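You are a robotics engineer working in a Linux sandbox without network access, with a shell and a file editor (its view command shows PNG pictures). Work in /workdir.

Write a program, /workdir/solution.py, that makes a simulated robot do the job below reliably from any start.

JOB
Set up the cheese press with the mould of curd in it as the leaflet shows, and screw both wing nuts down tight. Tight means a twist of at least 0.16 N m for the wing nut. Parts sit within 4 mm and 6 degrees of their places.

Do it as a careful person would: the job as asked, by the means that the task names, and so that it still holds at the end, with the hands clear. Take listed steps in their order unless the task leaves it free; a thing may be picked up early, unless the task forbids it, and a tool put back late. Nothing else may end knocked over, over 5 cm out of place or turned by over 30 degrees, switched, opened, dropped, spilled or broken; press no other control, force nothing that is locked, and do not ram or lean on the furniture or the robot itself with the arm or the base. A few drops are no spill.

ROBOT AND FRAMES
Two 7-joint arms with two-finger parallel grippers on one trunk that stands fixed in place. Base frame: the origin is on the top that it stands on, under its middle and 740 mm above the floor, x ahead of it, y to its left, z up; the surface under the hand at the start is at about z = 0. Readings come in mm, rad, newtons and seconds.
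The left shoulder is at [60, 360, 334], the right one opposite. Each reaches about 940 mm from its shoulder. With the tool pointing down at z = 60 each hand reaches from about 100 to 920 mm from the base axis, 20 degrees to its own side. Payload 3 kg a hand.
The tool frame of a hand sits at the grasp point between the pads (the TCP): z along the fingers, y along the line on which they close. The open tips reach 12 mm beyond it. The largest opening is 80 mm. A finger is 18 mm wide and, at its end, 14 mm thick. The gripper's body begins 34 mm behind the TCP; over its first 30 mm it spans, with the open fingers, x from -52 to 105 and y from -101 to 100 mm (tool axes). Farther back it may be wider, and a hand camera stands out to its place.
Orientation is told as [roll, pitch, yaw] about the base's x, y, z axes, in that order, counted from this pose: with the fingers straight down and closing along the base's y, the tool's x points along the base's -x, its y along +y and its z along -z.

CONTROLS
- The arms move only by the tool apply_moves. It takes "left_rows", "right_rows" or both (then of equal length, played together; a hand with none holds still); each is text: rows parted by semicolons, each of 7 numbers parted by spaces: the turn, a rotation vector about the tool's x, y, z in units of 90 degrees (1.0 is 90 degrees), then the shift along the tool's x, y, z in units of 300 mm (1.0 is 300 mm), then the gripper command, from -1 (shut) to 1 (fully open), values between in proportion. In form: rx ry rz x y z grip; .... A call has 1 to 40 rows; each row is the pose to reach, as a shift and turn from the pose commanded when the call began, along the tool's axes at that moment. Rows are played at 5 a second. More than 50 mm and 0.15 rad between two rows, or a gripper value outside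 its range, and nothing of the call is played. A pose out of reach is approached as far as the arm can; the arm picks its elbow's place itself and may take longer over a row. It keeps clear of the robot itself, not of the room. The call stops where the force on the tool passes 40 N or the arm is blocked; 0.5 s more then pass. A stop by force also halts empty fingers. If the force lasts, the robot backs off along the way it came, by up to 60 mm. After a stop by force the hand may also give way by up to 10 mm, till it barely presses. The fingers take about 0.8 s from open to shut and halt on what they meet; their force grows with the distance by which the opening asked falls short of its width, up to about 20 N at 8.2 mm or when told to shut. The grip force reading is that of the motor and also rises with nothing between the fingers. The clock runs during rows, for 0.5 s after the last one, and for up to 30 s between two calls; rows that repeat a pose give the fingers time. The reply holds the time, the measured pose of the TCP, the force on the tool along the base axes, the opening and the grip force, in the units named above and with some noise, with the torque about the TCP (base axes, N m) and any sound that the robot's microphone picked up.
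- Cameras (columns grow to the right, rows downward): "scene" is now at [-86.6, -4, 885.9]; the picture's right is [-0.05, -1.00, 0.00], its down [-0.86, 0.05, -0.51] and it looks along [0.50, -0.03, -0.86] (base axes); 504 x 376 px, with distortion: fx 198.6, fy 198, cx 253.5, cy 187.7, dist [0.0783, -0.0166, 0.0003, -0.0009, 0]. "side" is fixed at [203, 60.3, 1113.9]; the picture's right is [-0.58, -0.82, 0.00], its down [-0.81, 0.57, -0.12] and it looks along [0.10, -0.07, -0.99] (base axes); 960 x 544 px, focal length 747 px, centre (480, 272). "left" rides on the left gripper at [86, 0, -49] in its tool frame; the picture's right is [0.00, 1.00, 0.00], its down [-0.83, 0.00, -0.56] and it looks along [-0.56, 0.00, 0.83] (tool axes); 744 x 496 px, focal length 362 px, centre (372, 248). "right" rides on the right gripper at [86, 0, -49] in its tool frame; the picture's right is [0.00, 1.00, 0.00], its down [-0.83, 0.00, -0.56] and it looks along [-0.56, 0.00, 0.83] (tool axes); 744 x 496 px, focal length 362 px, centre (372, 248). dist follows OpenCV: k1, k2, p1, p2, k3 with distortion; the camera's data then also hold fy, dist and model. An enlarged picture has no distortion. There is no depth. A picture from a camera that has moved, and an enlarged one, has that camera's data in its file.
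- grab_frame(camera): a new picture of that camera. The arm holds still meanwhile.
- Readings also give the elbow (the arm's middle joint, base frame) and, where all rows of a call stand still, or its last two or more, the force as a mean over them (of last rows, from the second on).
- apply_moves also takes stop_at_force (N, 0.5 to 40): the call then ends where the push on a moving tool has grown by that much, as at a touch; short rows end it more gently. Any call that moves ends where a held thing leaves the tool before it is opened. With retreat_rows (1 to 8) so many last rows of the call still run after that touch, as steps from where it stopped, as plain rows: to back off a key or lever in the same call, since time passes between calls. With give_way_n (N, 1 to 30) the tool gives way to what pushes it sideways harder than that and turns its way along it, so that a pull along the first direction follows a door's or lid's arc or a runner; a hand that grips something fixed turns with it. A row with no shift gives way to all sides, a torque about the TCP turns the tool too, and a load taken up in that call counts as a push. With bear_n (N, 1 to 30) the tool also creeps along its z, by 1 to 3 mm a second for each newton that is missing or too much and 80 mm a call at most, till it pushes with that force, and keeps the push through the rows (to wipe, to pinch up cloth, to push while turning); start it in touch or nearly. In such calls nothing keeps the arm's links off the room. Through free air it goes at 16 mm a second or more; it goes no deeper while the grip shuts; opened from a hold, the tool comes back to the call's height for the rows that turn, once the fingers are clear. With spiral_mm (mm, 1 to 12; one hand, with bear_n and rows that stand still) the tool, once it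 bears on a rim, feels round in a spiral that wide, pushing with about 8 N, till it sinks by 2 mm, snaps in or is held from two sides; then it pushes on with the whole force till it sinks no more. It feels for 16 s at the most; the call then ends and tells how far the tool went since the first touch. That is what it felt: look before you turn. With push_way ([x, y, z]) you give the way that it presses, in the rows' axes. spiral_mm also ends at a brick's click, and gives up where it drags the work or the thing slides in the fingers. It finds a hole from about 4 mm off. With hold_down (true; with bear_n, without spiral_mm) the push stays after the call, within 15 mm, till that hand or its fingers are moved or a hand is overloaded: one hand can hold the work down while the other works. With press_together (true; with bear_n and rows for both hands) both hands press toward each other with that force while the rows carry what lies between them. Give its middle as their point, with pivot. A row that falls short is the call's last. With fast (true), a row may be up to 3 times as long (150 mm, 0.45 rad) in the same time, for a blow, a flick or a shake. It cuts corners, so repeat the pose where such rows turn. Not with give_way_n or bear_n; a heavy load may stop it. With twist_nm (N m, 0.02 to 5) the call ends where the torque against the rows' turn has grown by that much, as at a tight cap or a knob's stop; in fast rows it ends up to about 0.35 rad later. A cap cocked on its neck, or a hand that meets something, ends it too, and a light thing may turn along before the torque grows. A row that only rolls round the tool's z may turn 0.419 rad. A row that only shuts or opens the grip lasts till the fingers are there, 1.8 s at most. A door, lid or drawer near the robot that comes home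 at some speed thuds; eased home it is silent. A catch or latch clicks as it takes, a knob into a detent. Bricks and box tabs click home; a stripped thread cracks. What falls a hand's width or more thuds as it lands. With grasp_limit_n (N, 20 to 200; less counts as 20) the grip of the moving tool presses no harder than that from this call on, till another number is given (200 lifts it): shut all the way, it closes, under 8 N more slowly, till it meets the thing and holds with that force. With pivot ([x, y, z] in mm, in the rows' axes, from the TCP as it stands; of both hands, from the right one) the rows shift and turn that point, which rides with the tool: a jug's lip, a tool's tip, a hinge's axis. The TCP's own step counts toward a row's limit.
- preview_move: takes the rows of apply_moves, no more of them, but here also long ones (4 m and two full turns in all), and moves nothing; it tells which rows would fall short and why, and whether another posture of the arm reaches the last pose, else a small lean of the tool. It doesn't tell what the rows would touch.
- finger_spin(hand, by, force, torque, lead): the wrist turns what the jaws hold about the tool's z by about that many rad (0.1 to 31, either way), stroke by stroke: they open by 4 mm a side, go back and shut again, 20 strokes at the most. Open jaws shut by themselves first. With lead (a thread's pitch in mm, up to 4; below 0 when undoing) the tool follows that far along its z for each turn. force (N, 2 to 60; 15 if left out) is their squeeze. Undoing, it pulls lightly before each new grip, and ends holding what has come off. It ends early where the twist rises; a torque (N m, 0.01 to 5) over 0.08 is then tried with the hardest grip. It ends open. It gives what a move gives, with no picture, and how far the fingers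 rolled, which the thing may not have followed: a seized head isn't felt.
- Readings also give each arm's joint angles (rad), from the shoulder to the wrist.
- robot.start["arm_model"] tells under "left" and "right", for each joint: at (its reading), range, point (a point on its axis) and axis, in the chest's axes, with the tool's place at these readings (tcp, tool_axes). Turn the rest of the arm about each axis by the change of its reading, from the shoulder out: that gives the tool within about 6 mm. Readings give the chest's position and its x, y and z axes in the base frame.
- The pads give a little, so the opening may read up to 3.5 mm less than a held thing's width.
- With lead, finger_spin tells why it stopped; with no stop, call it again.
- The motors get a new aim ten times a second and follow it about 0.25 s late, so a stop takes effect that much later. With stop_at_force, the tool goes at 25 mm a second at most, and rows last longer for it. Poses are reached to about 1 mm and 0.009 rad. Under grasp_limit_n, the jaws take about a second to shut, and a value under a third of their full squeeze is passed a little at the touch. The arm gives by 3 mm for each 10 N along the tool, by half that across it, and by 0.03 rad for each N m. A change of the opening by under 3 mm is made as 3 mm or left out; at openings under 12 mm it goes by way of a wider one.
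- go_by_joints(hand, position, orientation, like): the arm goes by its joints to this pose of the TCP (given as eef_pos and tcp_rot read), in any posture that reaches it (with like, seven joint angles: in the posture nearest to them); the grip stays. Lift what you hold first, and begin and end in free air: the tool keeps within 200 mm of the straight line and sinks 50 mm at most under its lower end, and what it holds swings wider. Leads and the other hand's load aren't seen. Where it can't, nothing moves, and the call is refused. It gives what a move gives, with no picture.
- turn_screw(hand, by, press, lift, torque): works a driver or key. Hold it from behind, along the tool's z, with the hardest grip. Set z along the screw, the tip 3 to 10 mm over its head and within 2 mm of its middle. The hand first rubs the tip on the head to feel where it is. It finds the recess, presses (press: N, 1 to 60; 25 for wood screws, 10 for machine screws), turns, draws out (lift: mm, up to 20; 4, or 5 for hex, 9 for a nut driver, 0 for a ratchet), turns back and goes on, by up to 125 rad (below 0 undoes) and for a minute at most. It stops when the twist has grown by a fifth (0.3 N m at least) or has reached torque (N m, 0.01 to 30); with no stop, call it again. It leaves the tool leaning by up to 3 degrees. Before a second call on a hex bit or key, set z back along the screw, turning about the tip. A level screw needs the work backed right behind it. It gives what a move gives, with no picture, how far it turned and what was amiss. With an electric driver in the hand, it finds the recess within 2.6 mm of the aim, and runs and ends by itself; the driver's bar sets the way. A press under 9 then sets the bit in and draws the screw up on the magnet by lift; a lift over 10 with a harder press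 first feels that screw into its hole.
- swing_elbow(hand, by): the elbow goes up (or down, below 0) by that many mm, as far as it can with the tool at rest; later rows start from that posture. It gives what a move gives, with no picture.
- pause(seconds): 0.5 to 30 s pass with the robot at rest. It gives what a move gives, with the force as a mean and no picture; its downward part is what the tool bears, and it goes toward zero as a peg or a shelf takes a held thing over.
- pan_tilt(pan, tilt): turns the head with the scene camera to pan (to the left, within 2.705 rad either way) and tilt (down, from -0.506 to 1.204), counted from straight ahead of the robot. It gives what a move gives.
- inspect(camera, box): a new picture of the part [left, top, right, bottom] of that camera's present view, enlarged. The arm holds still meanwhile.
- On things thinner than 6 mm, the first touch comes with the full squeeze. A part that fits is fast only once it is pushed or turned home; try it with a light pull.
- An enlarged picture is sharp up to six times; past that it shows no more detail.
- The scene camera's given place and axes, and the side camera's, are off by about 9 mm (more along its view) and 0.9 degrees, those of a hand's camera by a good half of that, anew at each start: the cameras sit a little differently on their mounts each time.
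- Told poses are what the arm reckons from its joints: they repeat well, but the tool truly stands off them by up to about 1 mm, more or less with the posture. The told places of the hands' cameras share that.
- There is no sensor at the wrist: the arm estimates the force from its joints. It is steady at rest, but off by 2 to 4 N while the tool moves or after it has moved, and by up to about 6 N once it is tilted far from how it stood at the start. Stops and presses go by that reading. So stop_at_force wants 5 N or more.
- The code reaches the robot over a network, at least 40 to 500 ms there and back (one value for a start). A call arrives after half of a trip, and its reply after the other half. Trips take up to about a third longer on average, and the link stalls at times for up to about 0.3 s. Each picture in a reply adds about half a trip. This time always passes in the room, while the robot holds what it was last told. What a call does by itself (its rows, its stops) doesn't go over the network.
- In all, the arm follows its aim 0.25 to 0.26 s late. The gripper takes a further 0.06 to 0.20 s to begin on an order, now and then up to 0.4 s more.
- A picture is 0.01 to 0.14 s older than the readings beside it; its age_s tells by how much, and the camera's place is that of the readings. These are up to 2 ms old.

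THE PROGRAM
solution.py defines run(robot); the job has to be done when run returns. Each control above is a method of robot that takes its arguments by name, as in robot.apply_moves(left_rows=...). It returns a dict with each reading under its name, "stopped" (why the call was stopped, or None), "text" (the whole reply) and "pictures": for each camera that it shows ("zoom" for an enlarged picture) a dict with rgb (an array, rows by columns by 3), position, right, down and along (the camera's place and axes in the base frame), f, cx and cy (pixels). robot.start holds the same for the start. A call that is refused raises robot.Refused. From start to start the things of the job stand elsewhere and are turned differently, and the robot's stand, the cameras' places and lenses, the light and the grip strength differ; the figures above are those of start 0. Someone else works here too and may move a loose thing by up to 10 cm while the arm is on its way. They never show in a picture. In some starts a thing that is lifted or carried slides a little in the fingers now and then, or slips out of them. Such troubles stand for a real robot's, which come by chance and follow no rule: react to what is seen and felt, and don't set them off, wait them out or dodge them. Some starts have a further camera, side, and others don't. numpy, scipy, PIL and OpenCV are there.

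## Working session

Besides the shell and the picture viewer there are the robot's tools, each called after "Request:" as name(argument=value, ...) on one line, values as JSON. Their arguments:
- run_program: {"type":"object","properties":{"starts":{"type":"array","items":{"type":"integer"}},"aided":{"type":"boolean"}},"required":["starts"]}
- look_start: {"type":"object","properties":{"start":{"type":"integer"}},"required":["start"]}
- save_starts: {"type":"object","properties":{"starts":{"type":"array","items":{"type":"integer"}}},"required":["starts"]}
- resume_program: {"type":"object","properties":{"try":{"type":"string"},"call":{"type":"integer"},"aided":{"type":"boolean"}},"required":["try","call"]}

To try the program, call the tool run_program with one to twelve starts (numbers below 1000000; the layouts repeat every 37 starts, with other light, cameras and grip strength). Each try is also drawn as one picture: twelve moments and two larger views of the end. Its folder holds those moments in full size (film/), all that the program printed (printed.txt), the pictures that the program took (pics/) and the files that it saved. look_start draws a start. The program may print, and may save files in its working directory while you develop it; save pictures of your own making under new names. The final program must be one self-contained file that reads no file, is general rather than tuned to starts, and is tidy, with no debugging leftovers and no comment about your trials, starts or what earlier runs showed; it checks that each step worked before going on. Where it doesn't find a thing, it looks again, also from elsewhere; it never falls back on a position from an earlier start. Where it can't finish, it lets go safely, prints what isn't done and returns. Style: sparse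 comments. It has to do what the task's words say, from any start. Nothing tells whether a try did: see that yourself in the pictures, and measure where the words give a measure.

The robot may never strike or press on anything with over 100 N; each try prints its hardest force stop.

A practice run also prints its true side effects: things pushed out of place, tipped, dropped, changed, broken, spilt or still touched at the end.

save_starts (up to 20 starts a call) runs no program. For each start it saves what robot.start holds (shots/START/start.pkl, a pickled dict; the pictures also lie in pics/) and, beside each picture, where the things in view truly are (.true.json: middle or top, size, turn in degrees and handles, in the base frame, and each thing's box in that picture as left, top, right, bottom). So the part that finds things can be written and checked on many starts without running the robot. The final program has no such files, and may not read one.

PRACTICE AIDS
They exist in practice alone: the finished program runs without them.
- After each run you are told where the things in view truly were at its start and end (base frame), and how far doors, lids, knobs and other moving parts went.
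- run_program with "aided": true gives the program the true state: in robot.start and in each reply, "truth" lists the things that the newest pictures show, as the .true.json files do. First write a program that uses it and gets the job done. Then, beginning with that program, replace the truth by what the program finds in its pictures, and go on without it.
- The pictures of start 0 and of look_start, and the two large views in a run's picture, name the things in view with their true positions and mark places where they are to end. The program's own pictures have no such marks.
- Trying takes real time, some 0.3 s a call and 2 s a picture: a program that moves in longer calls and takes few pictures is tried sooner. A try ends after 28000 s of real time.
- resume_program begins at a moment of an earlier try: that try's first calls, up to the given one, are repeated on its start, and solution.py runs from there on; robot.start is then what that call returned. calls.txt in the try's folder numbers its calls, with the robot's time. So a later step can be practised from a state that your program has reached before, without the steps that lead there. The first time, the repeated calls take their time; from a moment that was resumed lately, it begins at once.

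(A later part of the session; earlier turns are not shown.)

```bash
cd /workdir; cat src/f_room.py src/g_plan.py
```

```text
# ---------------------------------------------------------------- the room

def block(*bounds, at=np.eye(4)):
    return Thing(Model([box(*bounds)]), at)


def robot_stand(arms):
    """The arms' feet, as wide as the robot keeps clear of them, and the camera mast between them."""
    stand = [Thing(Model([Cylinder(62, 0, 170), Cylinder(60, 0, 800, at=(-10, 0))]))]
    foot = Model([Cylinder(96, 0, 85), Cylinder(84, 0, 185), box(-155, 20, -95, 95, 0, 120)])
    return stand + [Thing(foot, pose(arm.chain.shoulder * (1, 1, 0))) for arm in arms]


def leaflet(views, mat):
    """The leaflet's board, which leans back behind the mat."""
    slope = mat.T @ pose((MAT.high[0] + 3, 0, 0), turn(EY * 0.42))
    along = np.arange(-900, 900, 5.0)
    points = np.stack(np.meshgrid([15], along, np.arange(20, 90, 10), indexing="ij"), -1)[0]
    white = share("white or steel", apply(slope, points), views).mean(1)
    middle = along[np.argmax(ndimage.uniform_filter1d(white, 88))]
    return block(0, 120, middle - 245, middle + 245, -20, 345, at=slope)


def rests_under(parts):
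    """The blocks under the bars and the rail under the washers."""
    raised = [thing for thing in parts if thing.model.raised and thing.low[2] > MAT_TOP + 5]
    found = [block(x - 8, x + 8, -25, 25, MAT_TOP, MAT_TOP + 10, at=pose(thing.middle * (1, 1, 0), level(thing.T)))
             for thing in raised if thing.model is not WASHER for x in (-50, 50)]
    for a, b in itertools.combinations([thing.middle * (1, 1, 0) for thing in raised if thing.model is WASHER], 2):
        if norm(b - a) < 60:
            found.append(block(-7.5, 7.5, -22, norm(b - a) + 22, MAT_TOP, MAT_TOP + 8, at=pose(a, axes(EZ, b - a))))
    return found


def level(T):
    return turn(EZ * np.arctan2(T[1, 0], T[0, 0]))


# Where the left camera stands and looks (x, y) during a survey, and its roll; mirrored on the right.
SURVEY = [((250, 60, 450), (330, 60), -0.5), ((400, 170, 440), (340, 230), -1.2), ((320, 310, 450), (330, 310), 0),
          ((400, 470, 440), (330, 400), 1.2), ((260, 550, 450), (330, 520), 0.4)]
BY_SIZE = (MOULD, DISH, DRAIN, FOLLOWER, WOODEN_BAR, METAL_BAR, PUSHER, WASHER, SPRING, NUT)


class Room:
    """The robot, the furniture, the loose parts, and the press with what is stacked in it."""

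    def __init__(self, robot):
        self.robot, self.readings = robot, robot.start
        self.arms = [Arm(self, side) for side in ("left", "right")]
        self.stand = robot_stand(self.arms)
        self.furniture = [block(130, 900, -900, 900, -50, 262), block(650, 900, -900, 900, 0, 900)]
        self.mat = self.frame = None
        self.loose, self.stacked = [], []
        self.shifts = itertools.cycle([(0, 0, 0), (40, 50, 30), (-30, -40, 60)])

    def press(self):
        return [self.frame] + [thing.carried(self.frame.T) for thing in self.stacked] if self.frame else []

    def things(self, without=None):
        return [thing for thing in self.loose if thing is not without] + self.press()

    def fixtures(self, without=None):
        return self.stand + self.furniture + self.things(without)

    def obstacles(self, arm, without=None, parked=False):
        return self.fixtures(without) + [arm.other.foot, arm.other.body(self.parking(arm.other) if parked else None)]

    def parking(self, arm):
        """The posture in which an arm waits. Close to the press it faces that, so that its shoulder bulges less."""
        way = (self.frame.middle - arm.chain.shoulder)[:2] if self.frame else (1000, 0)
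        return np.r_[np.arctan2(way[1], way[0]) * np.clip((335 - norm(way)) / 40, 0, 0.8), PARKED[1:]]

    def is_parked(self, arm):
        return abs(arm.q - self.parking(arm)).max() < 0.3

    def park(self, arm):
        if not self.is_parked(arm):
            self.travel(arm, self.parking(arm))

    def travel(self, arm, goal):
        arm.travel(goal, self.obstacles(arm))

    def draw_back(self):
        for arm in self.arms:
            x, y, z = arm.T[:3, 3]
            arm.move(pose((min(x, 470), y, max(z, 390)), arm.T[:3, :3]), speed=120)

    def view_from(self, arm, eye, at, roll):
        camera = pose(eye, axes(np.subtract(at, eye), turn(EZ * roll) @ EX))
        _, _, q = arm.best_leg(np.array([[camera @ inv(arm.camera.mount)]]), np.zeros(1), self.obstacles(arm))
        if q is None or arm.clearance(q[None], self.obstacles(arm), arm.riders())[0] < 15:
            return []
        with suppress(Setback):
            self.travel(arm, q)
        return [arm.look()]

    def survey(self):
        """Pictures of the whole table, each time from other places."""
        views, shift = [], next(self.shifts)
        for arm in self.arms:
            self.park(arm.other)
            arm.grip(80)
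            side = np.sign(arm.chain.shoulder[1])
            stretch = (1, side + (side * self.mat.middle[1] > 0) * self.mat.middle[1] / 550 if self.mat else side, 1)
            for eye, at, roll in SURVEY:
                views += self.view_from(arm, np.add(eye, shift) * stretch, np.r_[at, 0] * stretch, side * roll)
        return views

    def take_in(self):
        """Calibrates the cameras on the mat and the larger parts, and maps the table."""
        self.draw_back()
        views, cameras = self.survey(), [arm.camera for arm in self.arms]
        marks = [Thing(MAT, pose(mat.middle * (1, 1, 0), level(mat.T @ spin(EZ, PI * (mat.T[0, 0] < 0)))))
                 for mat in find(MAT, views, None, doubt=5)]
        if not marks:
            raise Setback("the mat wasn't found")
        for camera in cameras:
            camera.balance(views, marks[0])
        board = leaflet(views, marks[0])
        for part in (FRAME, DISH, DRAIN, FOLLOWER, WOODEN_BAR):
            marks += find(part, views, marks[0], others=marks[1:], avoid=self.stand + [board], doubt=4)
        for doubt in (8, 2):
            marks = calibrate(cameras, views, marks, doubt)
        self.mat = marks[0]
        self.find_frame(views)
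        self.furniture = [block(-400, 1000, -1200, 1200, -50, 0), board,
                          block(-155, 155, -420, 420, -10, MAT_TOP, at=self.mat.T),
                          block(365, 900, -1200, 1200, 0, 1100, at=self.mat.T)]
        self.list_parts(views, [step[0] for step in STEPS])
        self.furniture += rests_under(self.loose)

    def find_frame(self, views):
        found = find(FRAME, views, self.mat, avoid=self.stand)
        if not found:
            raise Setback("the frame wasn't found")
        self.set_frame(found[0].T)

    def set_frame(self, T):
        if self.frame and T[:3, 0] @ self.frame.T[:3, 0] < 0:
            T = T @ spin(EZ, PI)
        self.frame = Thing(FRAME, T)

    def find(self, part, views, count=1, near=None, without=None):
        return find(part, views, self.mat, count, near, self.things(without), self.stand + self.furniture[1:2])

    def list_parts(self, views, wanted):
        self.loose = []
        for part in BY_SIZE:
            if part in wanted:
                self.loose += self.find(part, views, wanted.count(part))


# ---------------------------------------------------------------- planning

class Seat:
    """Where a part goes, in the frame's axes, and what guides it there."""

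    def __init__(self, index, stacked):
        self.index, (self.part, self.x, _) = index, STEPS[index]
        below = [k for k in range(index) if STEPS[k][1] in (0, self.x) or not self.x]
        self.z = stacked[below[-1]].T[2, 3] + STEPS[below[-1]][2] if below else BASE_TOP
        self.rods = [self.x] if self.x else [] if self.part.round else [-ROD_AT, ROD_AT]
        if self.rods:
            self.marks = [Thing(THREAD, pose((x, 0, ROD_TOP))) for x in self.rods]
            self.guide = Thing(Model(self.marks))
            self.entry = ROD_TOP - self.z
        else:
            self.guide = stacked[-1] if stacked else Thing(Model(FRAME.solids[1:2]))
            self.marks = [self.guide]
            self.entry = self.guide.high[2] + 0.6 - self.z
        off = self.guide.middle[:2]
        self.T = pose((self.x, 0, self.z) if self.rods else (*off - unit(off) * min(norm(off), 0.7), self.z))


class Way:
    """A grasp with a straight approach to it, and the posture in which that begins."""

    def __init__(self, cost=np.inf, arm=None, grasp=None, leg=None, q=None):
        self.cost, self.arm, self.grasp, self.leg, self.q = cost, arm, grasp, leg, q

    @property
    def bottom(self):
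        return self.leg[np.argmin(self.leg[:, 2, 3].round(3))]


def near_pose(G):
    """A pose just over a grasp, from which the way to it keeps to the plane between the pads."""
    return moved(G, 35 * unit(EZ - G[:3, 1] * G[2, 1]))


def pick_leg(G, rise):
    """The way down to a grasp, from a pose that lies so far off the near one."""
    near = near_pose(G)
    return hops([moved(near, rise), near], 3) + hops([near, G], 2) + [G]


def pick_legs(G):
    """Ways to a grasp: partly along the tool, straight down, and in from either side."""
    rises = [45 * unit(EZ - G[:3, 2]), 50 * EZ] + [20 * EZ + y * G[:3, 1] for y in (-50, 50)]
    return [pick_leg(G, rise) for rise in rises]


def sights(top, mark, mount, window):
    """Two poses to either side of a tool pose, from which a mark shows within some angles below the camera's axis."""
    camera, across = top @ mount, top[:3, 1]
    ahead, sight = np.cross(across, EZ), mark - camera[:3, 3]
    slopes = np.tan(np.clip(np.arctan2(camera[:3, 2] @ ahead, -camera[2, 2]) + np.array(window), -1, 1))
    shift = sight @ ahead - np.clip(sight @ ahead, *-sight[2] * slopes)
    return [moved(top, ahead * shift + across * y) for y in (46, -46)]


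def windows(part, grasp, mount):
    """Where in the picture the seat should show: first of all above a wide part that would hide it."""
    corners = apply(inv(grasp.T @ mount), part.corners)
    rim = np.arctan2(corners[:, 1], corners[:, 2]).min()
    return [np.clip((rim - 0.2, rim - 0.05), -0.45, 0.2)] * part.stays_level + [(-0.3, 0.2)]


def place_leg(G, height, marks, mount, window):
    """Two poses to look at each mark from, the pose over the seat, and the way down; three poses make each hop."""
    top = moved(G, EZ * height)
    stops = [T for k, mark in enumerate(marks) for T in sights(top, mark, mount, window)[::1 - 2 * k]]
    return hops(stops + [top], 3) + hops([top, G], 7) + [G]


def squared_up(thing):
    """The pose to grasp a part by. One that can roll is taken as if it had rolled until it lay level."""
    part, T = thing.model, thing.T
    level = pose(T[:3, 3], level_axes(T))
    if part is NUT and abs(T[2, 2]) < 0.7:
        level = NUT.nearest_alike(level @ spin(EZ, PI / 2), T)
        return level if gap(level, T)[1] < 0.42 else T
    return level if part.round and abs(T[2, 2]) < 0.999 else T


def grasp_poses(thing, T, roll=0.45):
    """The tool poses, pointing more or less down, that stand to a thing as T does; and their costs."""
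    G = squared_up(thing) @ thing.model.alike @ T
    G = G[(G[:, 2, 2] < -0.3) & (abs(G[:, 2, 1]) < roll)]
    return G, 1.5 * (1 + G[:, 2, 2]) + 2 * abs(G[:, 2, 1]) + 0.4 * np.maximum(-G[:, 2, 0], 0)


def finger_ends(poses, opening):
    corners = itertools.product((-9, 9), (-opening / 2, opening / 2), [12])
    return spread(poses, np.array(list(corners), float))


def skims(thing, G):
    """Whether a grasp has to catch a wing's tip that lies on the ground."""
    return (thing.model is NUT and abs(thing.T[2, 0]) > 0.12) & (abs(G[..., :3, 1] @ thing.T[:3, 0]) > 0.8)


def rough_holds(thing):
    """Pinches from above at any heading. They serve only to carry a small part to a better place."""
    body, found = apply(thing.T, thing.model.body), []
    for floor in {thing.low[2] + 2.5, max(thing.low[2], MAT_TOP) + 2.5}:
        upper = body[body[:, 2] > floor + 1]
        if len(upper) < len(body) / 5:
            continue
        for yaw, pitch in itertools.product(np.arange(24) * PI / 12, (0, 0.4, -0.4, 0.75, -0.7)):
            R = turn(EZ * yaw) @ turn(EY * pitch) @ DOWN
            across = (thing.corners() - upper.mean(0)) @ R[:, 1]
            G = pose(upper.mean(0) + R[:, 1] * (across.min() + across.max()) / 2, R) @ pose(-EZ * 4)
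            G = moved(G, EZ * max(floor - finger_ends(G, 0)[:, 2].min(), 0))
            width, cost = np.ptp(across), abs(pitch) + np.ptp(across) / 30 + 2 * (1 - len(upper) / len(body))
            found.append(Grasp(inv(squared_up(thing)) @ G, width, width + 11, cost, False, rough=True))
    return sorted(found, key=lambda grasp: grasp.cost)


class Planner:
    def __init__(self, room):
        self.room, self.tried = room, []

    def choose(self, arm, grasp, opening, poses, costs, legs_to, without, near=()):
        """The best way to one of some tool poses on which the arm keeps clear of all but one thing."""
        if not len(poses):
            return Way()
        obstacles = self.room.obstacles(arm, without, parked=True)
        near = obstacles + list(near)
        spare = np.minimum(hand_clearance(near, np.array(poses), opening),
                           hand_clearance(obstacles, np.array(poses), grasp.width))
        failed = np.zeros(len(poses))
        for other, G in self.tried:
            failed += (other is arm) & (abs(np.array(poses) - G)[:, :3] < (0.2, 0.2, 0.2, 10)).all((1, 2))
        options = [(leg, costs[k] + 2 * failed[k] + 0.3 * min(rank, 2), spare[k])
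                   for k in np.flatnonzero((spare > 0) & (failed < 2)) for rank, leg in enumerate(legs_to(poses[k]))]
        if not options:
            return Way()
        legs, costs, spare = (np.array(column) for column in zip(*options))
        spare = np.minimum(spare, hand_clearance(near, legs[:, :-1], opening).min(1))
        legs, costs = legs[spare > 0], (costs + 0.4 * np.maximum(1 - spare / 6, 0))[spare > 0]
        cost, index, q = arm.best_leg(legs, costs, obstacles)
        return Way() if q is None else Way(cost, arm, grasp, legs[index], q)

    def pick(self, arm, grasp, thing, without):
        room = self.room
        inside = (abs(apply(room.frame.back, thing.middle)[:2]) < FRAME.high[:2]).all()
        rise = EZ * max(room.frame.high[2] - thing.low[2], 55)
        legs_to = (lambda G: [pick_leg(G, rise)]) if inside else pick_legs
        poses, costs = grasp_poses(thing, grasp.entry, 0.45 if gap(grasp.entry, grasp.T)[1] < 0.1 else 0.2)
        ends = finger_ends(poses, grasp.wide)
        flat = np.ptp(ground(room.mat, ends), axis=1) == 0
        deep = ends[..., 2].min(1) < apply(thing.T, EZ * 15)[2] - 6.3
        fit_for_it = ~skims(thing, poses) | grasp.rough | flat & deep & (poses[:, 2, 2] < -0.9)
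        return self.choose(arm, grasp, grasp.wide, poses[fit_for_it], costs[fit_for_it], legs_to, without, [thing])

    def place(self, arm, grasp, seat, without=None):
        part, frame = seat.part, self.room.frame.T
        drops = np.arange(0, min(seat.entry - 6, 40), 8) if part is WASHER else [seat.entry * (part is NUT)]
        options = list(itertools.product(drops, DISH.turns if part is NUT else part.turns))
        poses = [frame @ moved(seat.T, EZ * drop) @ S @ grasp.T for drop, S in options]
        marks = [apply(frame, mark.middle) for mark in seat.marks]

        def legs_to(G):
            height, mount = frame[2, 3] + ROD_TOP + 28 - (G @ inv(grasp.T))[2, 3], arm.camera.mount
            sweep = [G @ spin(EZ, angle) for angle in np.linspace(0, SWEEP + 0.2, 13)[1:] if part is NUT]
            return [place_leg(G, height, marks, mount, window) + sweep for window in windows(part, grasp, mount)]

        return self.choose(arm, grasp, grasp.ajar, poses, [drop / 20 * (part is WASHER) for drop, _ in options],
                           legs_to, without)

    def visit(self, seat):
        """The best way for either empty hand to a seat."""
        holds = [grasp for grasp in seat.part.holds if grasp.final]
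        for grasp in holds:
            way = min((self.place(arm, grasp, seat) for arm in self.room.arms), key=lambda way: way.cost)
            if way.arm:
                return way
        raise Setback(f"no hand gets to the seat of the {seat.part.name}")

    def put_down(self, arm, grasp, stopovers, without=None):
        """The best way to one of some resting poses; a wing nut may be let go leaning."""
        poses, costs = [], []
        for thing, cost in stopovers:
            part = thing.model
            may_lean = part is NUT and not grasp.rough and (thing.T[2, 2] > 0.9 or abs(grasp.T[0, 1]) > 0.9)
            for lean in (0, 0.2, -0.2, 0.4, -0.4) if may_lean else (0,):
                R = turn(thing.T[:3, :3] @ grasp.T[:3, 1] * lean) @ thing.T[:3, :3]
                leaning = Thing(part, set_down(part, R, thing.middle[None], self.room.mat)[0])
                leaning = leaning.carried(pose(EZ * 5 * (part is WASHER)))
                for G, own in zip(*grasp_poses(leaning, grasp.T, 0.08)):
                    poses.append(G)
                    costs.append(cost + own + 3 * abs(lean))
        return self.choose(arm, grasp, grasp.ajar, poses, costs, lambda G: pick_legs(G)[:1], without)

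    def stopovers(self, part, rests, near):
        """Resting poses on free, flat ground on the mat or close beside it, and their costs."""
        room, radius = self.room, min(part.reach, 65)
        things = room.things() + room.stand + room.furniture[1:2] + room.furniture[3:]
        spots = apply(room.mat.T, np.mgrid[-120:121:20, -500:501:20, 0:1].reshape(3, -1).T)
        rim = ground(room.mat, spots[:, None] + heading(np.arange(8) * PI / 4) * (radius + 25))
        spots[:, 2] = rim.max(1) + 3
        reach = np.min([abs(norm((spots - arm.chain.shoulder)[:, :2]) - 430) for arm in room.arms], 0)
        spare = clearance(things, spots[:, None], radius, 120)
        cost = (120 - spare + 0.4 * reach + 0.1 * norm(spots - near) + 6 * (MAT_TOP - rim.min(1))) / 100
        cost[(spare < 15) | (np.ptp(rim, axis=1) > 0)] = np.inf
        found = []
        for _ in range(8):
            best = np.argmin(cost)
            for rest in rests if np.isfinite(cost[best]) else []:
                yaws = 1 if rest is UPRIGHT and part.round else 6 if rest is UPRIGHT or part.round else 12
                for R in turn(np.outer(np.arange(yaws) * PI / 6, EZ)) @ rest:
                    thing = Thing(part, set_down(part, R, spots[best][None], room.mat)[0])
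                    if (clearance(things, apply(thing.T, part.cover[:, :3])[None], part.cover[:, 3]) > 0
                            and np.ptp(ground(room.mat, thing.corners())) == 0):
                        found.append((thing, cost[best]))
            cost[norm(spots - spots[best]) < 130] = np.inf
        return found

    def transfer(self, things, destination, without, enough=0, holds=None):
        """The cheapest way to take one of the things with a grasp that also suits its destination."""
        best = (np.inf, None, None)
        for grasp, thing in itertools.product(holds or things[0].model.holds, things):
            for arm in sorted(self.room.arms, key=lambda arm: norm(arm.chain.shoulder - thing.middle)):
                if enough < best[0] > grasp.cost + 1.5 and destination.may_suit(arm, grasp):
                    there = self.pick(arm, grasp, thing, without or thing)
                    if grasp.cost + there.cost + 0.5 < best[0]:
                        cost = grasp.cost + there.cost + destination.cost(arm, grasp)
                        best = min(best, (cost, thing, there), key=lambda option: option[0])
        return best

    def staging(self, part, rest, near, goals, without):
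        """The stopovers, in one attitude, from which a part can go on to any of some destinations."""
        good = []
        for thing, cost in self.stopovers(part, [rest], near):
            for goal in goals if len(good) < 14 else []:
                onward = self.transfer([thing], goal, without, enough=20)[0]
                if np.isfinite(onward):
                    good.append((thing, cost + onward / 3))
                    break
        return Destination(lambda arm, grasp: self.put_down(arm, grasp, good, without), good)

    def next_move(self, things, seat):
        """Which part to take and how; and the stopovers for it, unless it can go straight into the press.

        Failing that it is stood upright, failing that laid on its side, and failing that moved as it lies.
        """
        part, without = seat.part, things[0] if len(things) == 1 else None
        halfway = (things[0].middle + apply(self.room.frame.T, seat.T[:3, 3] * (1, 1, 0))) / 2
        goals = [Destination(lambda arm, grasp: self.place(arm, grasp, seat, without))]
        stages = [(None, things, None), (UPRIGHT, things, None)]
        if len(part.rests) > 1:
            stages += [(ON_SIDE, things, None)] + [(thing.T[:3, :3], [thing], rough_holds(thing)) for thing in things]
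        for rest, some, holds in stages:
            if rest is not None:
                goals.append(self.staging(part, rest, halfway, goals[:3], without))
            _, thing, way = self.transfer(some, goals[-1], None, holds=holds)
            if thing:
                return thing, way, goals[-1].stopovers
        raise Setback(f"no arm can take the {part.name} where it lies")


class Destination:
    """The seat or a set of stopovers, with the cost of getting there for each arm and grasp."""

    def __init__(self, way, stopovers=None):
        self.way, self.stopovers, self.known = way, stopovers, {}

    def may_suit(self, arm, grasp):
        return (grasp.final or self.stopovers is not None) and self.known.get((arm, grasp), 0) < np.inf

    def cost(self, arm, grasp):
        if (arm, grasp) not in self.known:
            self.known[arm, grasp] = self.way(arm, grasp).cost
        return self.known[arm, grasp]
```

```bash
cd /workdir; cat src/h_job.py
```

```text
# ----------------------------------------------------------------- the job

class Moved(Setback):
    """A thing lies elsewhere than was planned for."""


class Descent:
    """The line down which a held part goes to its seat."""

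    def __init__(self, arm, target, top):
        self.arm, self.target, self.top, self.aside = arm, target, top, np.zeros(3)

    def tool_at(self, height):
        held = self.arm.held
        T = moved(self.target, self.target[:3, 2] * height + self.aside)
        return held.model.nearest_alike(T, self.top @ held.T, held.model is NUT) @ held.back

    @property
    def height(self):
        held = self.arm.held
        return apply(self.arm.T, held.middle)[2] - apply(self.target, held.model.middle)[2]

    def lower(self, height, speed, force):
        T = self.tool_at(height)
        self.arm.way_out = [moved(T, self.target[:3, 2] * (self.top - T)[2, 3])]
        return self.arm.feel(T, speed=speed, force=force)

    def back_off(self, height):
        """Raises the part until its lowest corner is at some height."""
        arm = self.arm
        slant = np.ptp(arm.held.carried(arm.T).corners()[:, 2]) - arm.held.model.height
        arm.move(moved(arm.aim, EZ * (height - self.height + slant)), speed=20)


class Crank:
    """Fingers that stand on either side of a nut on its rod and push its wings round with their edges.

    Nothing is clamped, so the rod isn't pulled about. Angles count about the tool's z from the start pose.
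    """
    GAP, CLEAR, TOUCH, SLACK = 27, 64, 0.74, 0.4

    def __init__(self, arm, start, wings):
        self.arm, self.start, self.angle = arm, start, 0.0
        self.wings = np.arctan2(-wings @ start[:3, 0], wings @ start[:3, 1]) - 0.25

    def turn_to(self, angle, step, **options):
        for _ in range(3):
            angles = np.linspace(self.angle, angle, int(abs(angle - self.angle) / step) + 2)
            stop = self.arm.play([self.start @ spin(EZ, a) for a in angles], **options)
            middle = angles.mean()
            self.angle = middle + wrap(rotvec((inv(self.start) @ self.arm.aim)[:3, :3])[2] - middle)
            if not stop or "torque grew" in stop:
                return
            if LOST_HOLD not in stop:
                break
        raise Setback(f"the {self.arm.side} arm stopped: {stop}")

    @property
    def twist(self):
        return self.arm.reading("wrist_torque")[2]

    def stroke(self, free):
        """Pushes the wings on, briskly through a free angle, until they resist or the wrist's sweep ends.

        Tells how far they went and what twist they bore. The twist is the drop in the reading as the
        fingers let go, for the reading itself wanders while the arm moves.
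        """
        arm = self.arm
        self.turn_to((self.wings - self.TOUCH - self.SLACK) % PI, 0.39)
        arm.grip(self.GAP)
        first = self.angle + self.SLACK
        self.turn_to(min(first + max(free, 0), SWEEP), 0.2, **({"twist_nm": 0.5} if free > 0 else {}))
        while self.angle < SWEEP - 0.01:
            self.turn_to(self.angle + 0.08, 0.1)
            log("   step", self.angle, self.twist, arm.opening, arm.reading("grip_force")) if self.twist > 0.1 or arm.reading("grip_force") > 1.5 else 0  #dev
            if self.twist > 0.2 or arm.reading("grip_force") > 2:
                break
        self.wings = max(self.angle, first) + self.TOUCH
        loaded = self.twist
        arm.grip(self.CLEAR)
        return max(self.angle - first, 0), loaded - self.twist


class Job:
    def __init__(self, robot):
        self.room = Room(robot)
        self.planner = Planner(self.room)
        self.way, self.failures, self.trouble, self.searches = Way(), 0, None, []
        self.wound, self.rounds = {ROD_AT: FREE_RUN, -ROD_AT: FREE_RUN}, 0

    def set_out(self, way, opening=None):
        """Brings a hand to where a way begins."""
        self.way = way
        self.room.park(way.arm.other)
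        if opening:
            way.arm.grip(opening)
        self.room.travel(way.arm, way.q)

    # Taking a part

    def locate(self, arm, thing, views):
        """Looks at a loose part from where the hand is, and tells where it now lies."""
        room, part = self.room, thing.model
        others = room.things(thing)
        view = arm.look(thing.corners(), 10)
        seen = refit(thing, [view], others, mat=room.mat)
        dev_snap("locate", view, seen, trust(seen, [view]))  #dev
        if trust(seen, [view]) < 0.33 or norm(seen.middle - thing.middle) > 4:
            views[:] = [arm.look()]
            options = [seen] + [refit(found, views, others, mat=room.mat)
                                for found in room.find(part, views, 1, thing.middle, thing)]
            seen = max(options, key=lambda option: trust(option, views))
            dev_snap("search", views[0], seen, trust(seen, views))  #dev
            if trust(seen, views) < 0.22:
                room.loose.remove(thing)
                raise Moved(f"the {part.name} is no longer where it was")
        if norm(seen.middle - thing.middle) > 4 + 4 * (not views):
            views.clear()
        views.append(view)
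        if len(views) > 1:
            seen = refit(seen, views, others, 1.5, 0.04, room.mat)
        room.loose[room.loose.index(thing)] = seen
        if part.apart(seen.T, thing.T) > 10 + part.reach / 10:
            raise Moved(f"the {part.name} has moved")
        return seen

    def asides(self, arm):
        """Up to two poses beside the present one to which the hand is free to go."""
        room, top = self.room, arm.aim
        across, ahead = top[:3, 1], np.cross(top[:3, 1], EZ)
        poses = [moved(top, by) for by in (42 * across, -42 * across, 30 * EZ - 30 * ahead, 30 * EZ + 30 * ahead)]
        return [T for T in poses if hand_clearance(room.obstacles(arm), np.array(in_steps(top, [T], 12, 1)), arm.jaws).min() > 5
                and arm.can_follow([T, top], room.obstacles(arm), 2)][:2]

    def approach(self, thing, way):
        """Brings the open fingers round a part, looking at it on the way. Tells where it and the grasp are."""
        room, arm, grasp, part = self.room, way.arm, way.grasp, thing.model
        self.set_out(way, grasp.wide)
        views, top, G = [], way.leg[0], way.leg[-1]
        thing = self.locate(arm, thing, views)
        for T in self.asides(arm):
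            arm.way_out = [top]
            with suppress(Setback):
                arm.move(T)
            thing = self.locate(arm, thing, views)
        arm.move(top)
        for low in (False, True):
            G = part.nearest_alike(squared_up(thing), G @ inv(grasp.entry)) @ grasp.entry
            stops = [near_pose(G), G]
            spare = min(hand_clearance(room.fixtures(), np.array(in_steps(arm.aim, stops, 10, 1)), grasp.wide).min(),
                        hand_clearance(room.fixtures(thing), G[None], grasp.width)[0])
            if spare < -0.9 or not arm.can_follow(stops, room.obstacles(arm, thing)):
                log("  not free", spare, [(getattr(t.model, "name", k), hand_clearance([t], np.array(stops), grasp.wide).min()) for k, t in enumerate(room.fixtures()) if hand_clearance([t], np.array(stops), grasp.wide).min() < 0])  #dev
                raise Moved(f"the way to the {part.name} isn't free")
            arm.way_out = [near_pose(G), top]
            if arm.feel(*stops[:1 + low]) and gap(arm.T, stops[low])[0] > 2.5:
                raise Setback(f"the fingers met something on their way to the {part.name}")
            if not low:
                thing = self.locate(arm, thing, views)
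        if skims(thing, G) and not grasp.rough:
            arm.feel(moved(G, -EZ * 7), speed=6, force=5)
            log("skim", (arm.T - G)[2, 3], (arm.aim - G)[2, 3])  #dev
            arm.move(moved(G, EZ * (arm.T - G)[2, 3]))
        return thing, G

    def pick(self, thing, way):
        arm, grasp, part = way.arm, way.grasp, thing.model
        thing, G = self.approach(thing, way)
        log("pick", part.name, arm.side, thing.middle, "tilt", np.degrees(np.arccos(min(thing.T[2, 2], 1))), "pitch", np.degrees(np.arcsin(grasp.T[2, 0])))  #dev
        slip = inv(arm.T) @ G
        arm.grip(80 if grasp.inside else 0)
        arm.move(arm.aim)
        log("opening", arm.opening, grasp.width)  #dev
        if not grasp.holds_at(arm.opening):
            arm.grip(grasp.wide)
            raise Setback(f"the fingers missed the {part.name}")
        centred = pose(slip[:3, 3] * (1, 0, 1), turn(rotvec(slip[:3, :3]) * EY))
        arm.held, arm.grasp = Thing(part, centred @ inv(grasp.T) @ grasp.entry @ inv(G) @ thing.T), grasp
        self.room.loose.remove(thing)
        self.failures, self.searches = 0, [self.search_seat, self.search_table]
        taken = arm.held
        arm.move(near_pose(G), speed=30)
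        arm.move(way.leg[0], speed=50)
        arm.way_out = []
        self.check_hold(arm)
        log("purchase", grasp.purchase(arm.held), grasp.purchase(taken))  #dev
        if norm(arm.held.middle - taken.middle) > 5 and grasp.purchase(arm.held) < 0.45 * grasp.purchase(taken):
            self.set_down(arm, moved(G, EZ * (taken.carried(G).low - arm.held.carried(G).low)[2]), way.leg[0])
            raise Moved(f"the {part.name} has slid too far in the fingers")

    def check_hold(self, arm):
        """Measures how the part sits in the fingers."""
        part, T = arm.held.model, arm.held.T
        if not arm.grasp.holds_at(arm.opening):
            raise Setback(f"the {part.name} isn't held as it should be")
        if arm.grasp.rough:
            return
        view = arm.look(apply(arm.T, arm.held.corners()), 8).from_hand()
        best = fit(part, T, [view], (0.6, 1, 0.3), 0.01)
        first = best  #dev
        for shift, tilt in (((3, 1, 3), (0.02, 0.08, 0.02)), ((8, 1, 8), (0.02, 0.25, 0.02))):
            slid = fit(part, fit(part, T, [view], shift, tilt, starts=60).T, [view], (0.6, 0.6, 0.3), 0.01)
            if slid.support > 1.2 * best.support + 0.03:
                best = slid
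        dev_snap("hold", view, best, first.support, offset(part, T, best.T))  #dev
        if trust(best, [view]) < 0.15:
            raise Setback(f"the {part.name} isn't held as it should be")
        arm.held = best

    def let_go(self, arm):
        thing = arm.held.carried(arm.T)
        arm.held = None
        arm.grip(arm.grasp.ajar)
        arm.move(arm.aim)
        return thing

    def set_down(self, arm, G, top):
        """Lowers the held part to the ground and lets go. A nut is too easily tipped in the fingers to feel with."""
        room, part = self.room, arm.held.model
        arm.way_out = [near_pose(G), top]
        if not arm.feel(near_pose(G), moved(G, EZ * 5)):
            arm.feel(moved(G, EZ * (0.7 if part is NUT else -1)), speed=6, force=5)
        thing = self.let_go(arm)
        R = thing.T[:3, :3]
        R = swing(R[:, 2], EZ) @ R if R[2, 2] > 0.8 else R
        room.loose.append(Thing(part, set_down(part, R, thing.middle[None], room.mat)[0]))
        self.searches = []
        self.planner.tried.clear()
        log("put down", part.name, room.loose[-1].middle, thing.T[2, :3])  #dev
        arm.back_out()

    def put_down(self, arm, stopovers=None):
        """Sets the held part down on free ground, at one of the given resting poses if it can."""
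        part, planner = arm.held.model, self.planner
        way = planner.put_down(arm, arm.present_grasp(), stopovers or [])
        for rests in [part.rests] + [[(arm.T @ arm.held.T)[:3, :3]]] * (len(part.rests) > 1):
            for grasp in (arm.present_grasp(), arm.grasp):
                if not way.arm:
                    way = planner.put_down(arm, grasp, planner.stopovers(part, rests, arm.T[:3, 3]))
        if not way.arm:
            raise Setback(f"there is no room to put the {part.name} down")
        self.set_out(way)
        self.set_down(arm, way.leg[-1], way.leg[0])

    # Putting it into the press

    def track_press(self, arm):
        """Measures where the press stands, and searches for it if it has been moved."""
        room, before, views = self.room, self.room.frame, [arm.look()]
        press = Model([Thing(FRAME)] + room.stacked)

        def fit_from(T, shift, yaw):
            return fit(press, T, views, (shift, shift, 0.05), (1e-4, 1e-4, yaw), room.loose, finest=0.3)

        found = fit_from(before.T, 3, 0.015)
        dev_snap("press", views[0], found, offset(press, before.T, found.T))  #dev
        if found.support < 0.33:
            steps = itertools.product(range(-100, 101, 25), range(-100, 101, 25), (-0.25, 0, 0.25))
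            guesses = [moved(before.T, (x, y, 0)) @ spin(EZ, yaw) for x, y, yaw in steps]
            best = max((fit_from(T, 10, 0.1) for T in guesses), key=lambda option: option.support * option.count ** 0.3)
            if best.support > 1.3 * found.support:
                found = fit_from(best.T, 3, 0.015)
            dev_snap("press search", views[0], found, offset(press, before.T, found.T))  #dev
        if found.support < 0.24:
            raise Setback("the press isn't to be seen")
        room.set_frame(found.T)
        if FRAME.apart(before.T, found.T) > 10:
            raise Moved("the press has moved")

    def sight(self, arm, way, things):
        """Looks at each of some things in the press from both sides. Tells the pictures and the pose over the seat."""
        *stops, top = way.leg[::3][:2 * len(things) + 1]
        views = []
        for k, T in enumerate(stops):
            arm.move(T)
            views.append(arm.look(things[k // 2].carried(self.room.frame.T).corners(), 6))
        return views, top

    def line_up(self, arm, seat, way):
        """Measures the seat and the hold, and brings the part just over its entry."""
        room = self.room
        views, top = self.sight(arm, way, seat.marks)
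        self.check_hold(arm)
        guide = seat.guide.carried(room.frame.T)
        others = room.press()[1:] if seat.rods else room.press()[:-1]
        found = guide
        for shift in ((2, 2, 0.3), (0.5, 0.5, 0.8)):
            found = fit(guide.model, found.T, views, shift, (1e-4, 1e-4, 0.004), others, finest=0.1, points=3)
        dev_snap("guide", views[-1], found, offset(guide.model, guide.T, found.T), others=others)  #dev
        if found.support < 0.2 and found.count > 60:
            raise Setback(f"the seat of the {seat.part.name} isn't to be seen")
        descent = Descent(arm, found.T @ seat.guide.back @ seat.T, top)
        arm.move(descent.tool_at(ROD_TOP + 28 - seat.z), speed=60)
        if descent.lower(seat.entry + 12, 25, 8):
            raise Setback(f"the {seat.part.name} met something on its way down")
        self.check_hold(arm)
        return descent

    def enter(self, arm, seat, descent, edge, play):
        """Gets the part past an edge at some height, feeling round for the way where it is blocked."""
        goal = max(edge - (14 if len(seat.rods) > 1 else 8), 2)
        rings = [heading(np.arange(6 * k) * PI / 3 / k + k) * k for k in (1, 2)]
        for count, aside in enumerate(descent.aside + np.vstack([np.zeros(3), *rings]) * play):
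            descent.aside = aside
            arm.move(descent.tool_at(edge + 5), descent.tool_at(edge + 3), speed=30)
            touched, hold = descent.lower(goal, 6, 5), arm.held
            log("entry", count, aside, descent.height - edge, touched)  #dev
            if seat.rods or touched and count % 3 == 0:
                self.check_hold(arm)
            if descent.height < goal + 3.5 and gap(hold.T, arm.held.T)[1] < 0.035 + 1 / seat.part.reach:
                return
            descent.back_off(edge + 4)
        raise Setback(f"the {seat.part.name} doesn't go in")

    def sink(self, arm, seat, descent, way):
        """Lowers a part that has entered until it rests on its seat; one on the rods may slide the last bit."""
        part = seat.part
        drop = (self.room.frame.back @ way.bottom @ inv(way.grasp.T))[2, 3] - seat.z
        if part is WOODEN_BAR:
            self.enter(arm, seat, descent, seat.entry - THREAD_LENGTH, 0.6)
        for force in (7, 10, 14):
            if descent.height < drop + 6 or not descent.lower(drop + 4, 25, force):
                break
        if part is MOULD and descent.height < 6:
            # The mould draws the parts under it to the middle, so that their play doesn't add up.
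            log("centring", (self.room.frame.T - descent.target)[:2, 3], descent.aside)  #dev
            descent.aside = (apply(self.room.frame.T, EZ * seat.z) - descent.target[:3, 3]) * (1, 1, 0)
            arm.move(descent.tool_at(descent.height), speed=10)
        if drop < 1:
            descent.lower(-4, 6, 5)
        log("height", part.name, descent.height, "entry", seat.entry, "drop", drop)  #dev
        if descent.height > (seat.entry - 4 if seat.rods else 8 if part is FOLLOWER else 4):
            raise Setback(f"the {part.name} doesn't go down to its seat")

    def start_thread(self, arm, seat, descent):
        """Sets the nut on its rod and turns it, until a light pull shows that the thread holds it."""
        for aside in np.vstack([np.zeros(3), heading(np.arange(4) * PI / 2)]):
            descent.aside = aside
            arm.move(descent.tool_at(seat.entry + 4), speed=30)
            descent.lower(seat.entry - 4, 6, 5)
            start, axis = arm.aim, pose(apply(arm.aim, arm.held.T[:3, 3] * (1, 0, 1)))
            steps = [axis @ spin(EZ, -angle) @ inv(axis) @ start for angle in np.linspace(0, SWEEP, 32)]
            if not arm.can_follow(steps[::4], self.room.obstacles(arm)):
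                raise Setback("the wrist can't turn the nut as it is held")
            arm.way_out = [moved(steps[-1], EZ * 30)]
            arm.play(steps, bear_n=4)
            height, pressed = arm.T[2, 3], arm.aim
            arm.feel(moved(pressed, EZ * 4), speed=5, force=9)
            log("thread", aside, descent.height - seat.entry, "sank", start[2, 3] - height, "rise", arm.T[2, 3] - height, arm.reading("wrist_force"))  #dev
            if arm.T[2, 3] < height + 1.8:
                arm.move(pressed)
                self.wound[seat.x] = SWEEP
                return
            arm.move(*[moved(T, EZ * 8) for T in steps[::-4] + [start]])
            self.check_hold(arm)
        raise Setback("the nut doesn't take the thread")

    def install(self, arm, seat):
        room, part = self.room, seat.part
        way = self.planner.place(arm, arm.present_grasp(), seat)
        if not way.arm:
            self.failures += 1
            raise Moved(f"the {part.name} can't be put in as it is held")
        self.set_out(way)
        self.track_press(arm)
        descent = self.line_up(arm, seat, way)
        dev_hook(self, arm, seat, locals())  #dev
        if part is NUT:
            self.start_thread(arm, seat, descent)
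        else:
            self.enter(arm, seat, descent, seat.entry, part.play)
            self.sink(arm, seat, descent, way)
        left = self.let_go(arm)
        arm.back_out()
        target = left.T if part is NUT else moved(descent.target, descent.aside * (part is MOULD))
        views = [arm.look(apply(target, part.corners), 12)]
        arm.move(arm.aim @ spin(EZ, -1) if part is NUT else way.leg[0])
        self.confirm(seat, target, views + [arm.look(apply(target, part.corners), 12)])

    def find_at(self, seat, target, views):
        """The part as the pictures show it at or near its seat."""
        part, others = seat.part, self.room.press()[:seat.index + 1]
        if part is NUT:
            fits = [fit(NUT, target @ spin(EZ, k * PI / 8), views, (1.5, 1.5, 4), (0.01, 0.01, 0.2), others) for k in range(8)]
            return max(fits, key=lambda option: trust(option, views))
        seen = refit(Thing(part, target), views, others, 2, 0.03)
        crooked = refit(Thing(part, target), views, others, 6, 0.15) if not seat.rods else seen
        return crooked if trust(crooked, views) > 1.3 * trust(seen, views) + 0.05 else seen

    def confirm(self, seat, target, views):
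        """Counts the part as stacked if the pictures show it at its seat."""
        room, part = self.room, seat.part
        seen = self.find_at(seat, target, views)
        dev_snap("seated", views[-1], seen, trust(seen, views), offset(part, target, seen.T), others=room.press())  #dev
        if trust(seen, views, 0.05) < 0.15 or not seat.rods and seen.support < 0.3:
            raise Moved(f"the {part.name} isn't at its seat")
        self.searches, off = [], abs(offset(part, target, seen.T))
        if not seat.rods and (norm(off[:2]) > 6 or off[2] > 4.5 or abs(seen.T[2, 2]) < np.cos(0.08)):
            room.loose.append(seen)
            raise Moved(f"the {part.name} sits crooked")
        T = seat.T if seat.rods and part is not NUT else room.frame.back @ seen.T
        room.stacked.append(Thing(part, pose((*T[:2, 3], T[2, 3] if part in (FOLLOWER, NUT) else seat.z), level(T))))

    def tighten(self, index):
        """Runs a nut down its rod until it bears well over the twist that is asked for."""
        room, seat = self.room, Seat(index, self.room.stacked)
        way = self.planner.visit(seat)
        arm = way.arm
        self.set_out(way, Crank.CLEAR)
        self.track_press(arm)
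        views, top = self.sight(arm, way, [room.stacked[index]])
        nut = self.find_at(seat, room.frame.T @ room.stacked[index].T, views)
        dev_snap("nut", views[-1], nut, trust(nut, views), apply(room.frame.back, nut.T[:3, 3]))  #dev
        if trust(nut, views, 0.05) < 0.15:
            room.stacked, self.rounds, self.searches = room.stacked[:index], 0, [self.search_seat, self.search_table]
            raise Setback("a wing nut isn't to be seen on its rod")
        start = pose((*nut.T[:2, 3], room.frame.T[2, 3] + seat.z + 21), top[:3, :3])
        arm.move(moved(start, EZ * 45))
        arm.way_out = [arm.aim]
        if arm.feel(start) and gap(arm.T, start)[0] > 3:
            raise Setback("the fingers met something on their way to the nut")
        crank, twists = Crank(arm, start, nut.T[:3, 0]), [0]
        try:
            while max(twists) < 0.27 and sum(twist > 0.2 for twist in twists) < 3:
                if self.wound[seat.x] > FREE_RUN + 40 or sum(twist > 0.1 for twist in twists) > 6:
                    raise Failed("a wing nut turns on without getting tight")
                angle, twist = crank.stroke(FREE_RUN - self.wound[seat.x] if max(twists) < 0.1 else 0)
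                self.wound[seat.x] += angle
                twists.append(twist)
                log("stroke", angle, "wound", self.wound[seat.x], "twist", twist)  #dev
        finally:
            arm.way_out = [moved(arm.aim, EZ * 45)]
            wings = (room.frame.back @ start @ spin(EZ, crank.wings))[:3, 1]
            height = max(ROD_TOP - self.wound[seat.x] * PITCH / (2 * PI), seat.z)
            room.stacked[index] = Thing(NUT, pose((seat.x, 0, height), axes(EZ, np.cross(EZ, wings))))
            arm.grip(Crank.CLEAR)
        self.wound[seat.x] = max(self.wound[seat.x], FREE_RUN)
        self.rounds += 1
        arm.back_out()

    # Keeping track

    def search_seat(self, seat):
        way, part = self.planner.visit(seat), seat.part
        self.set_out(way, way.grasp.ajar)
        self.track_press(way.arm)
        views, _ = self.sight(way.arm, way, [Thing(part, seat.T)] * len(seat.marks))
        self.confirm(seat, self.room.frame.T @ moved(seat.T, EZ * 5 * (part is NUT)), views)

    def search_table(self, seat):
        room = self.room
        room.list_parts(room.survey(), [part for part, _, _ in STEPS[seat.index:]])
        log("listed", [(t.model.name, t.middle.round().tolist()) for t in room.loose])  #dev
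        if all(thing.model is not seat.part for thing in room.loose):
            raise Setback(f"the {seat.part.name} isn't to be found")
        self.searches = []

    def advance(self):
        """One go at the next thing to do, from whatever state the last go has left."""
        room = self.room
        if len(room.stacked) == len(STEPS):
            return self.tighten(TIGHTENING[self.rounds])
        seat = Seat(len(room.stacked), room.stacked)
        arm = next((arm for arm in room.arms if arm.held), None)
        if arm and self.failures > 1:
            return self.put_down(arm)
        if arm:
            self.check_hold(arm)
            return self.install(arm, seat)
        things = [thing for thing in room.loose if thing.model is seat.part]
        if self.searches or not things:
            self.searches = self.searches or [self.search_table, self.search_seat]
            return self.searches.pop(0)(seat)
        self.searches = [] if self.planner.tried else [self.search_table]
        thing, way, stopovers = self.planner.next_move(things, seat)
        self.searches = []
        self.pick(thing, way)
        if stopovers is None:
            return self.install(way.arm, seat)
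        self.failures = 1
        self.put_down(way.arm, stopovers)

    def free_hands(self):
        for arm in self.room.arms:
            if arm.held and not 2 < arm.opening < 78:
                arm.held = None
            try:
                arm.back_out()
            except Stuck:
                if arm.held:
                    self.let_go(arm)
                arm.back_out()

    def persist(self, action, done, tries):
        """Repeats an action until it has had its effect, steering clear of ways that have failed."""
        self.planner.tried.clear()
        for _ in range(tries):
            if done():
                return
            self.way = Way()
            try:
                self.free_hands()
                action()
            except Setback as trouble:
                log("SETBACK", trouble)  #dev
                self.trouble = trouble
                self.failures += 1
                if not self.way.arm:
                    self.planner.tried.clear()
                elif not isinstance(trouble, Moved):
                    self.planner.tried.append((self.way.arm, self.way.bottom))
        if not done():
            raise Failed(self.trouble)

    @property
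    def progress(self):
        return len(self.room.stacked) + self.rounds

    def run(self):
        room = self.room
        self.persist(room.take_in, lambda: room.loose or room.stacked, 4)
        while self.progress < len(STEPS) + len(TIGHTENING):
            dev_state(self)  #dev
            self.persist(self.advance, lambda reached=self.progress: self.progress > reached, 24)

    def wind_up(self, arm):
        """Leaves a hand empty and clear."""
        room = self.room
        with suppress(Failed):
            self.persist(lambda: self.put_down(arm), lambda: not arm.held, 3)
        if arm.held:
            with suppress(Setback):
                arm.way_out = [arm.aim]
                arm.feel(moved(arm.aim, -EZ * arm.aim[2, 3]))
            self.let_go(arm)
        with suppress(Failed):
            self.persist(lambda: room.park(arm), lambda: room.is_parked(arm), 3)

    def left_to_do(self):
        return ([f"put in the {part.name}" for part, _, _ in STEPS[len(self.room.stacked):]]
                + ["tighten a wing nut"] * (2 - self.rounds))


def run(robot):
    job = Job(robot)  #final
    job = dev_job(robot)  #dev
    try:
        job.run()
    except Failed as failure:
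        print(f"Stopped: {failure}.")
    for arm in sorted(job.room.arms, key=lambda arm: not arm.held):
        job.wind_up(arm)
    print("Not done: " + ", ".join(job.left_to_do()) + "." if job.left_to_do() else "The press is set up and tight.")
```

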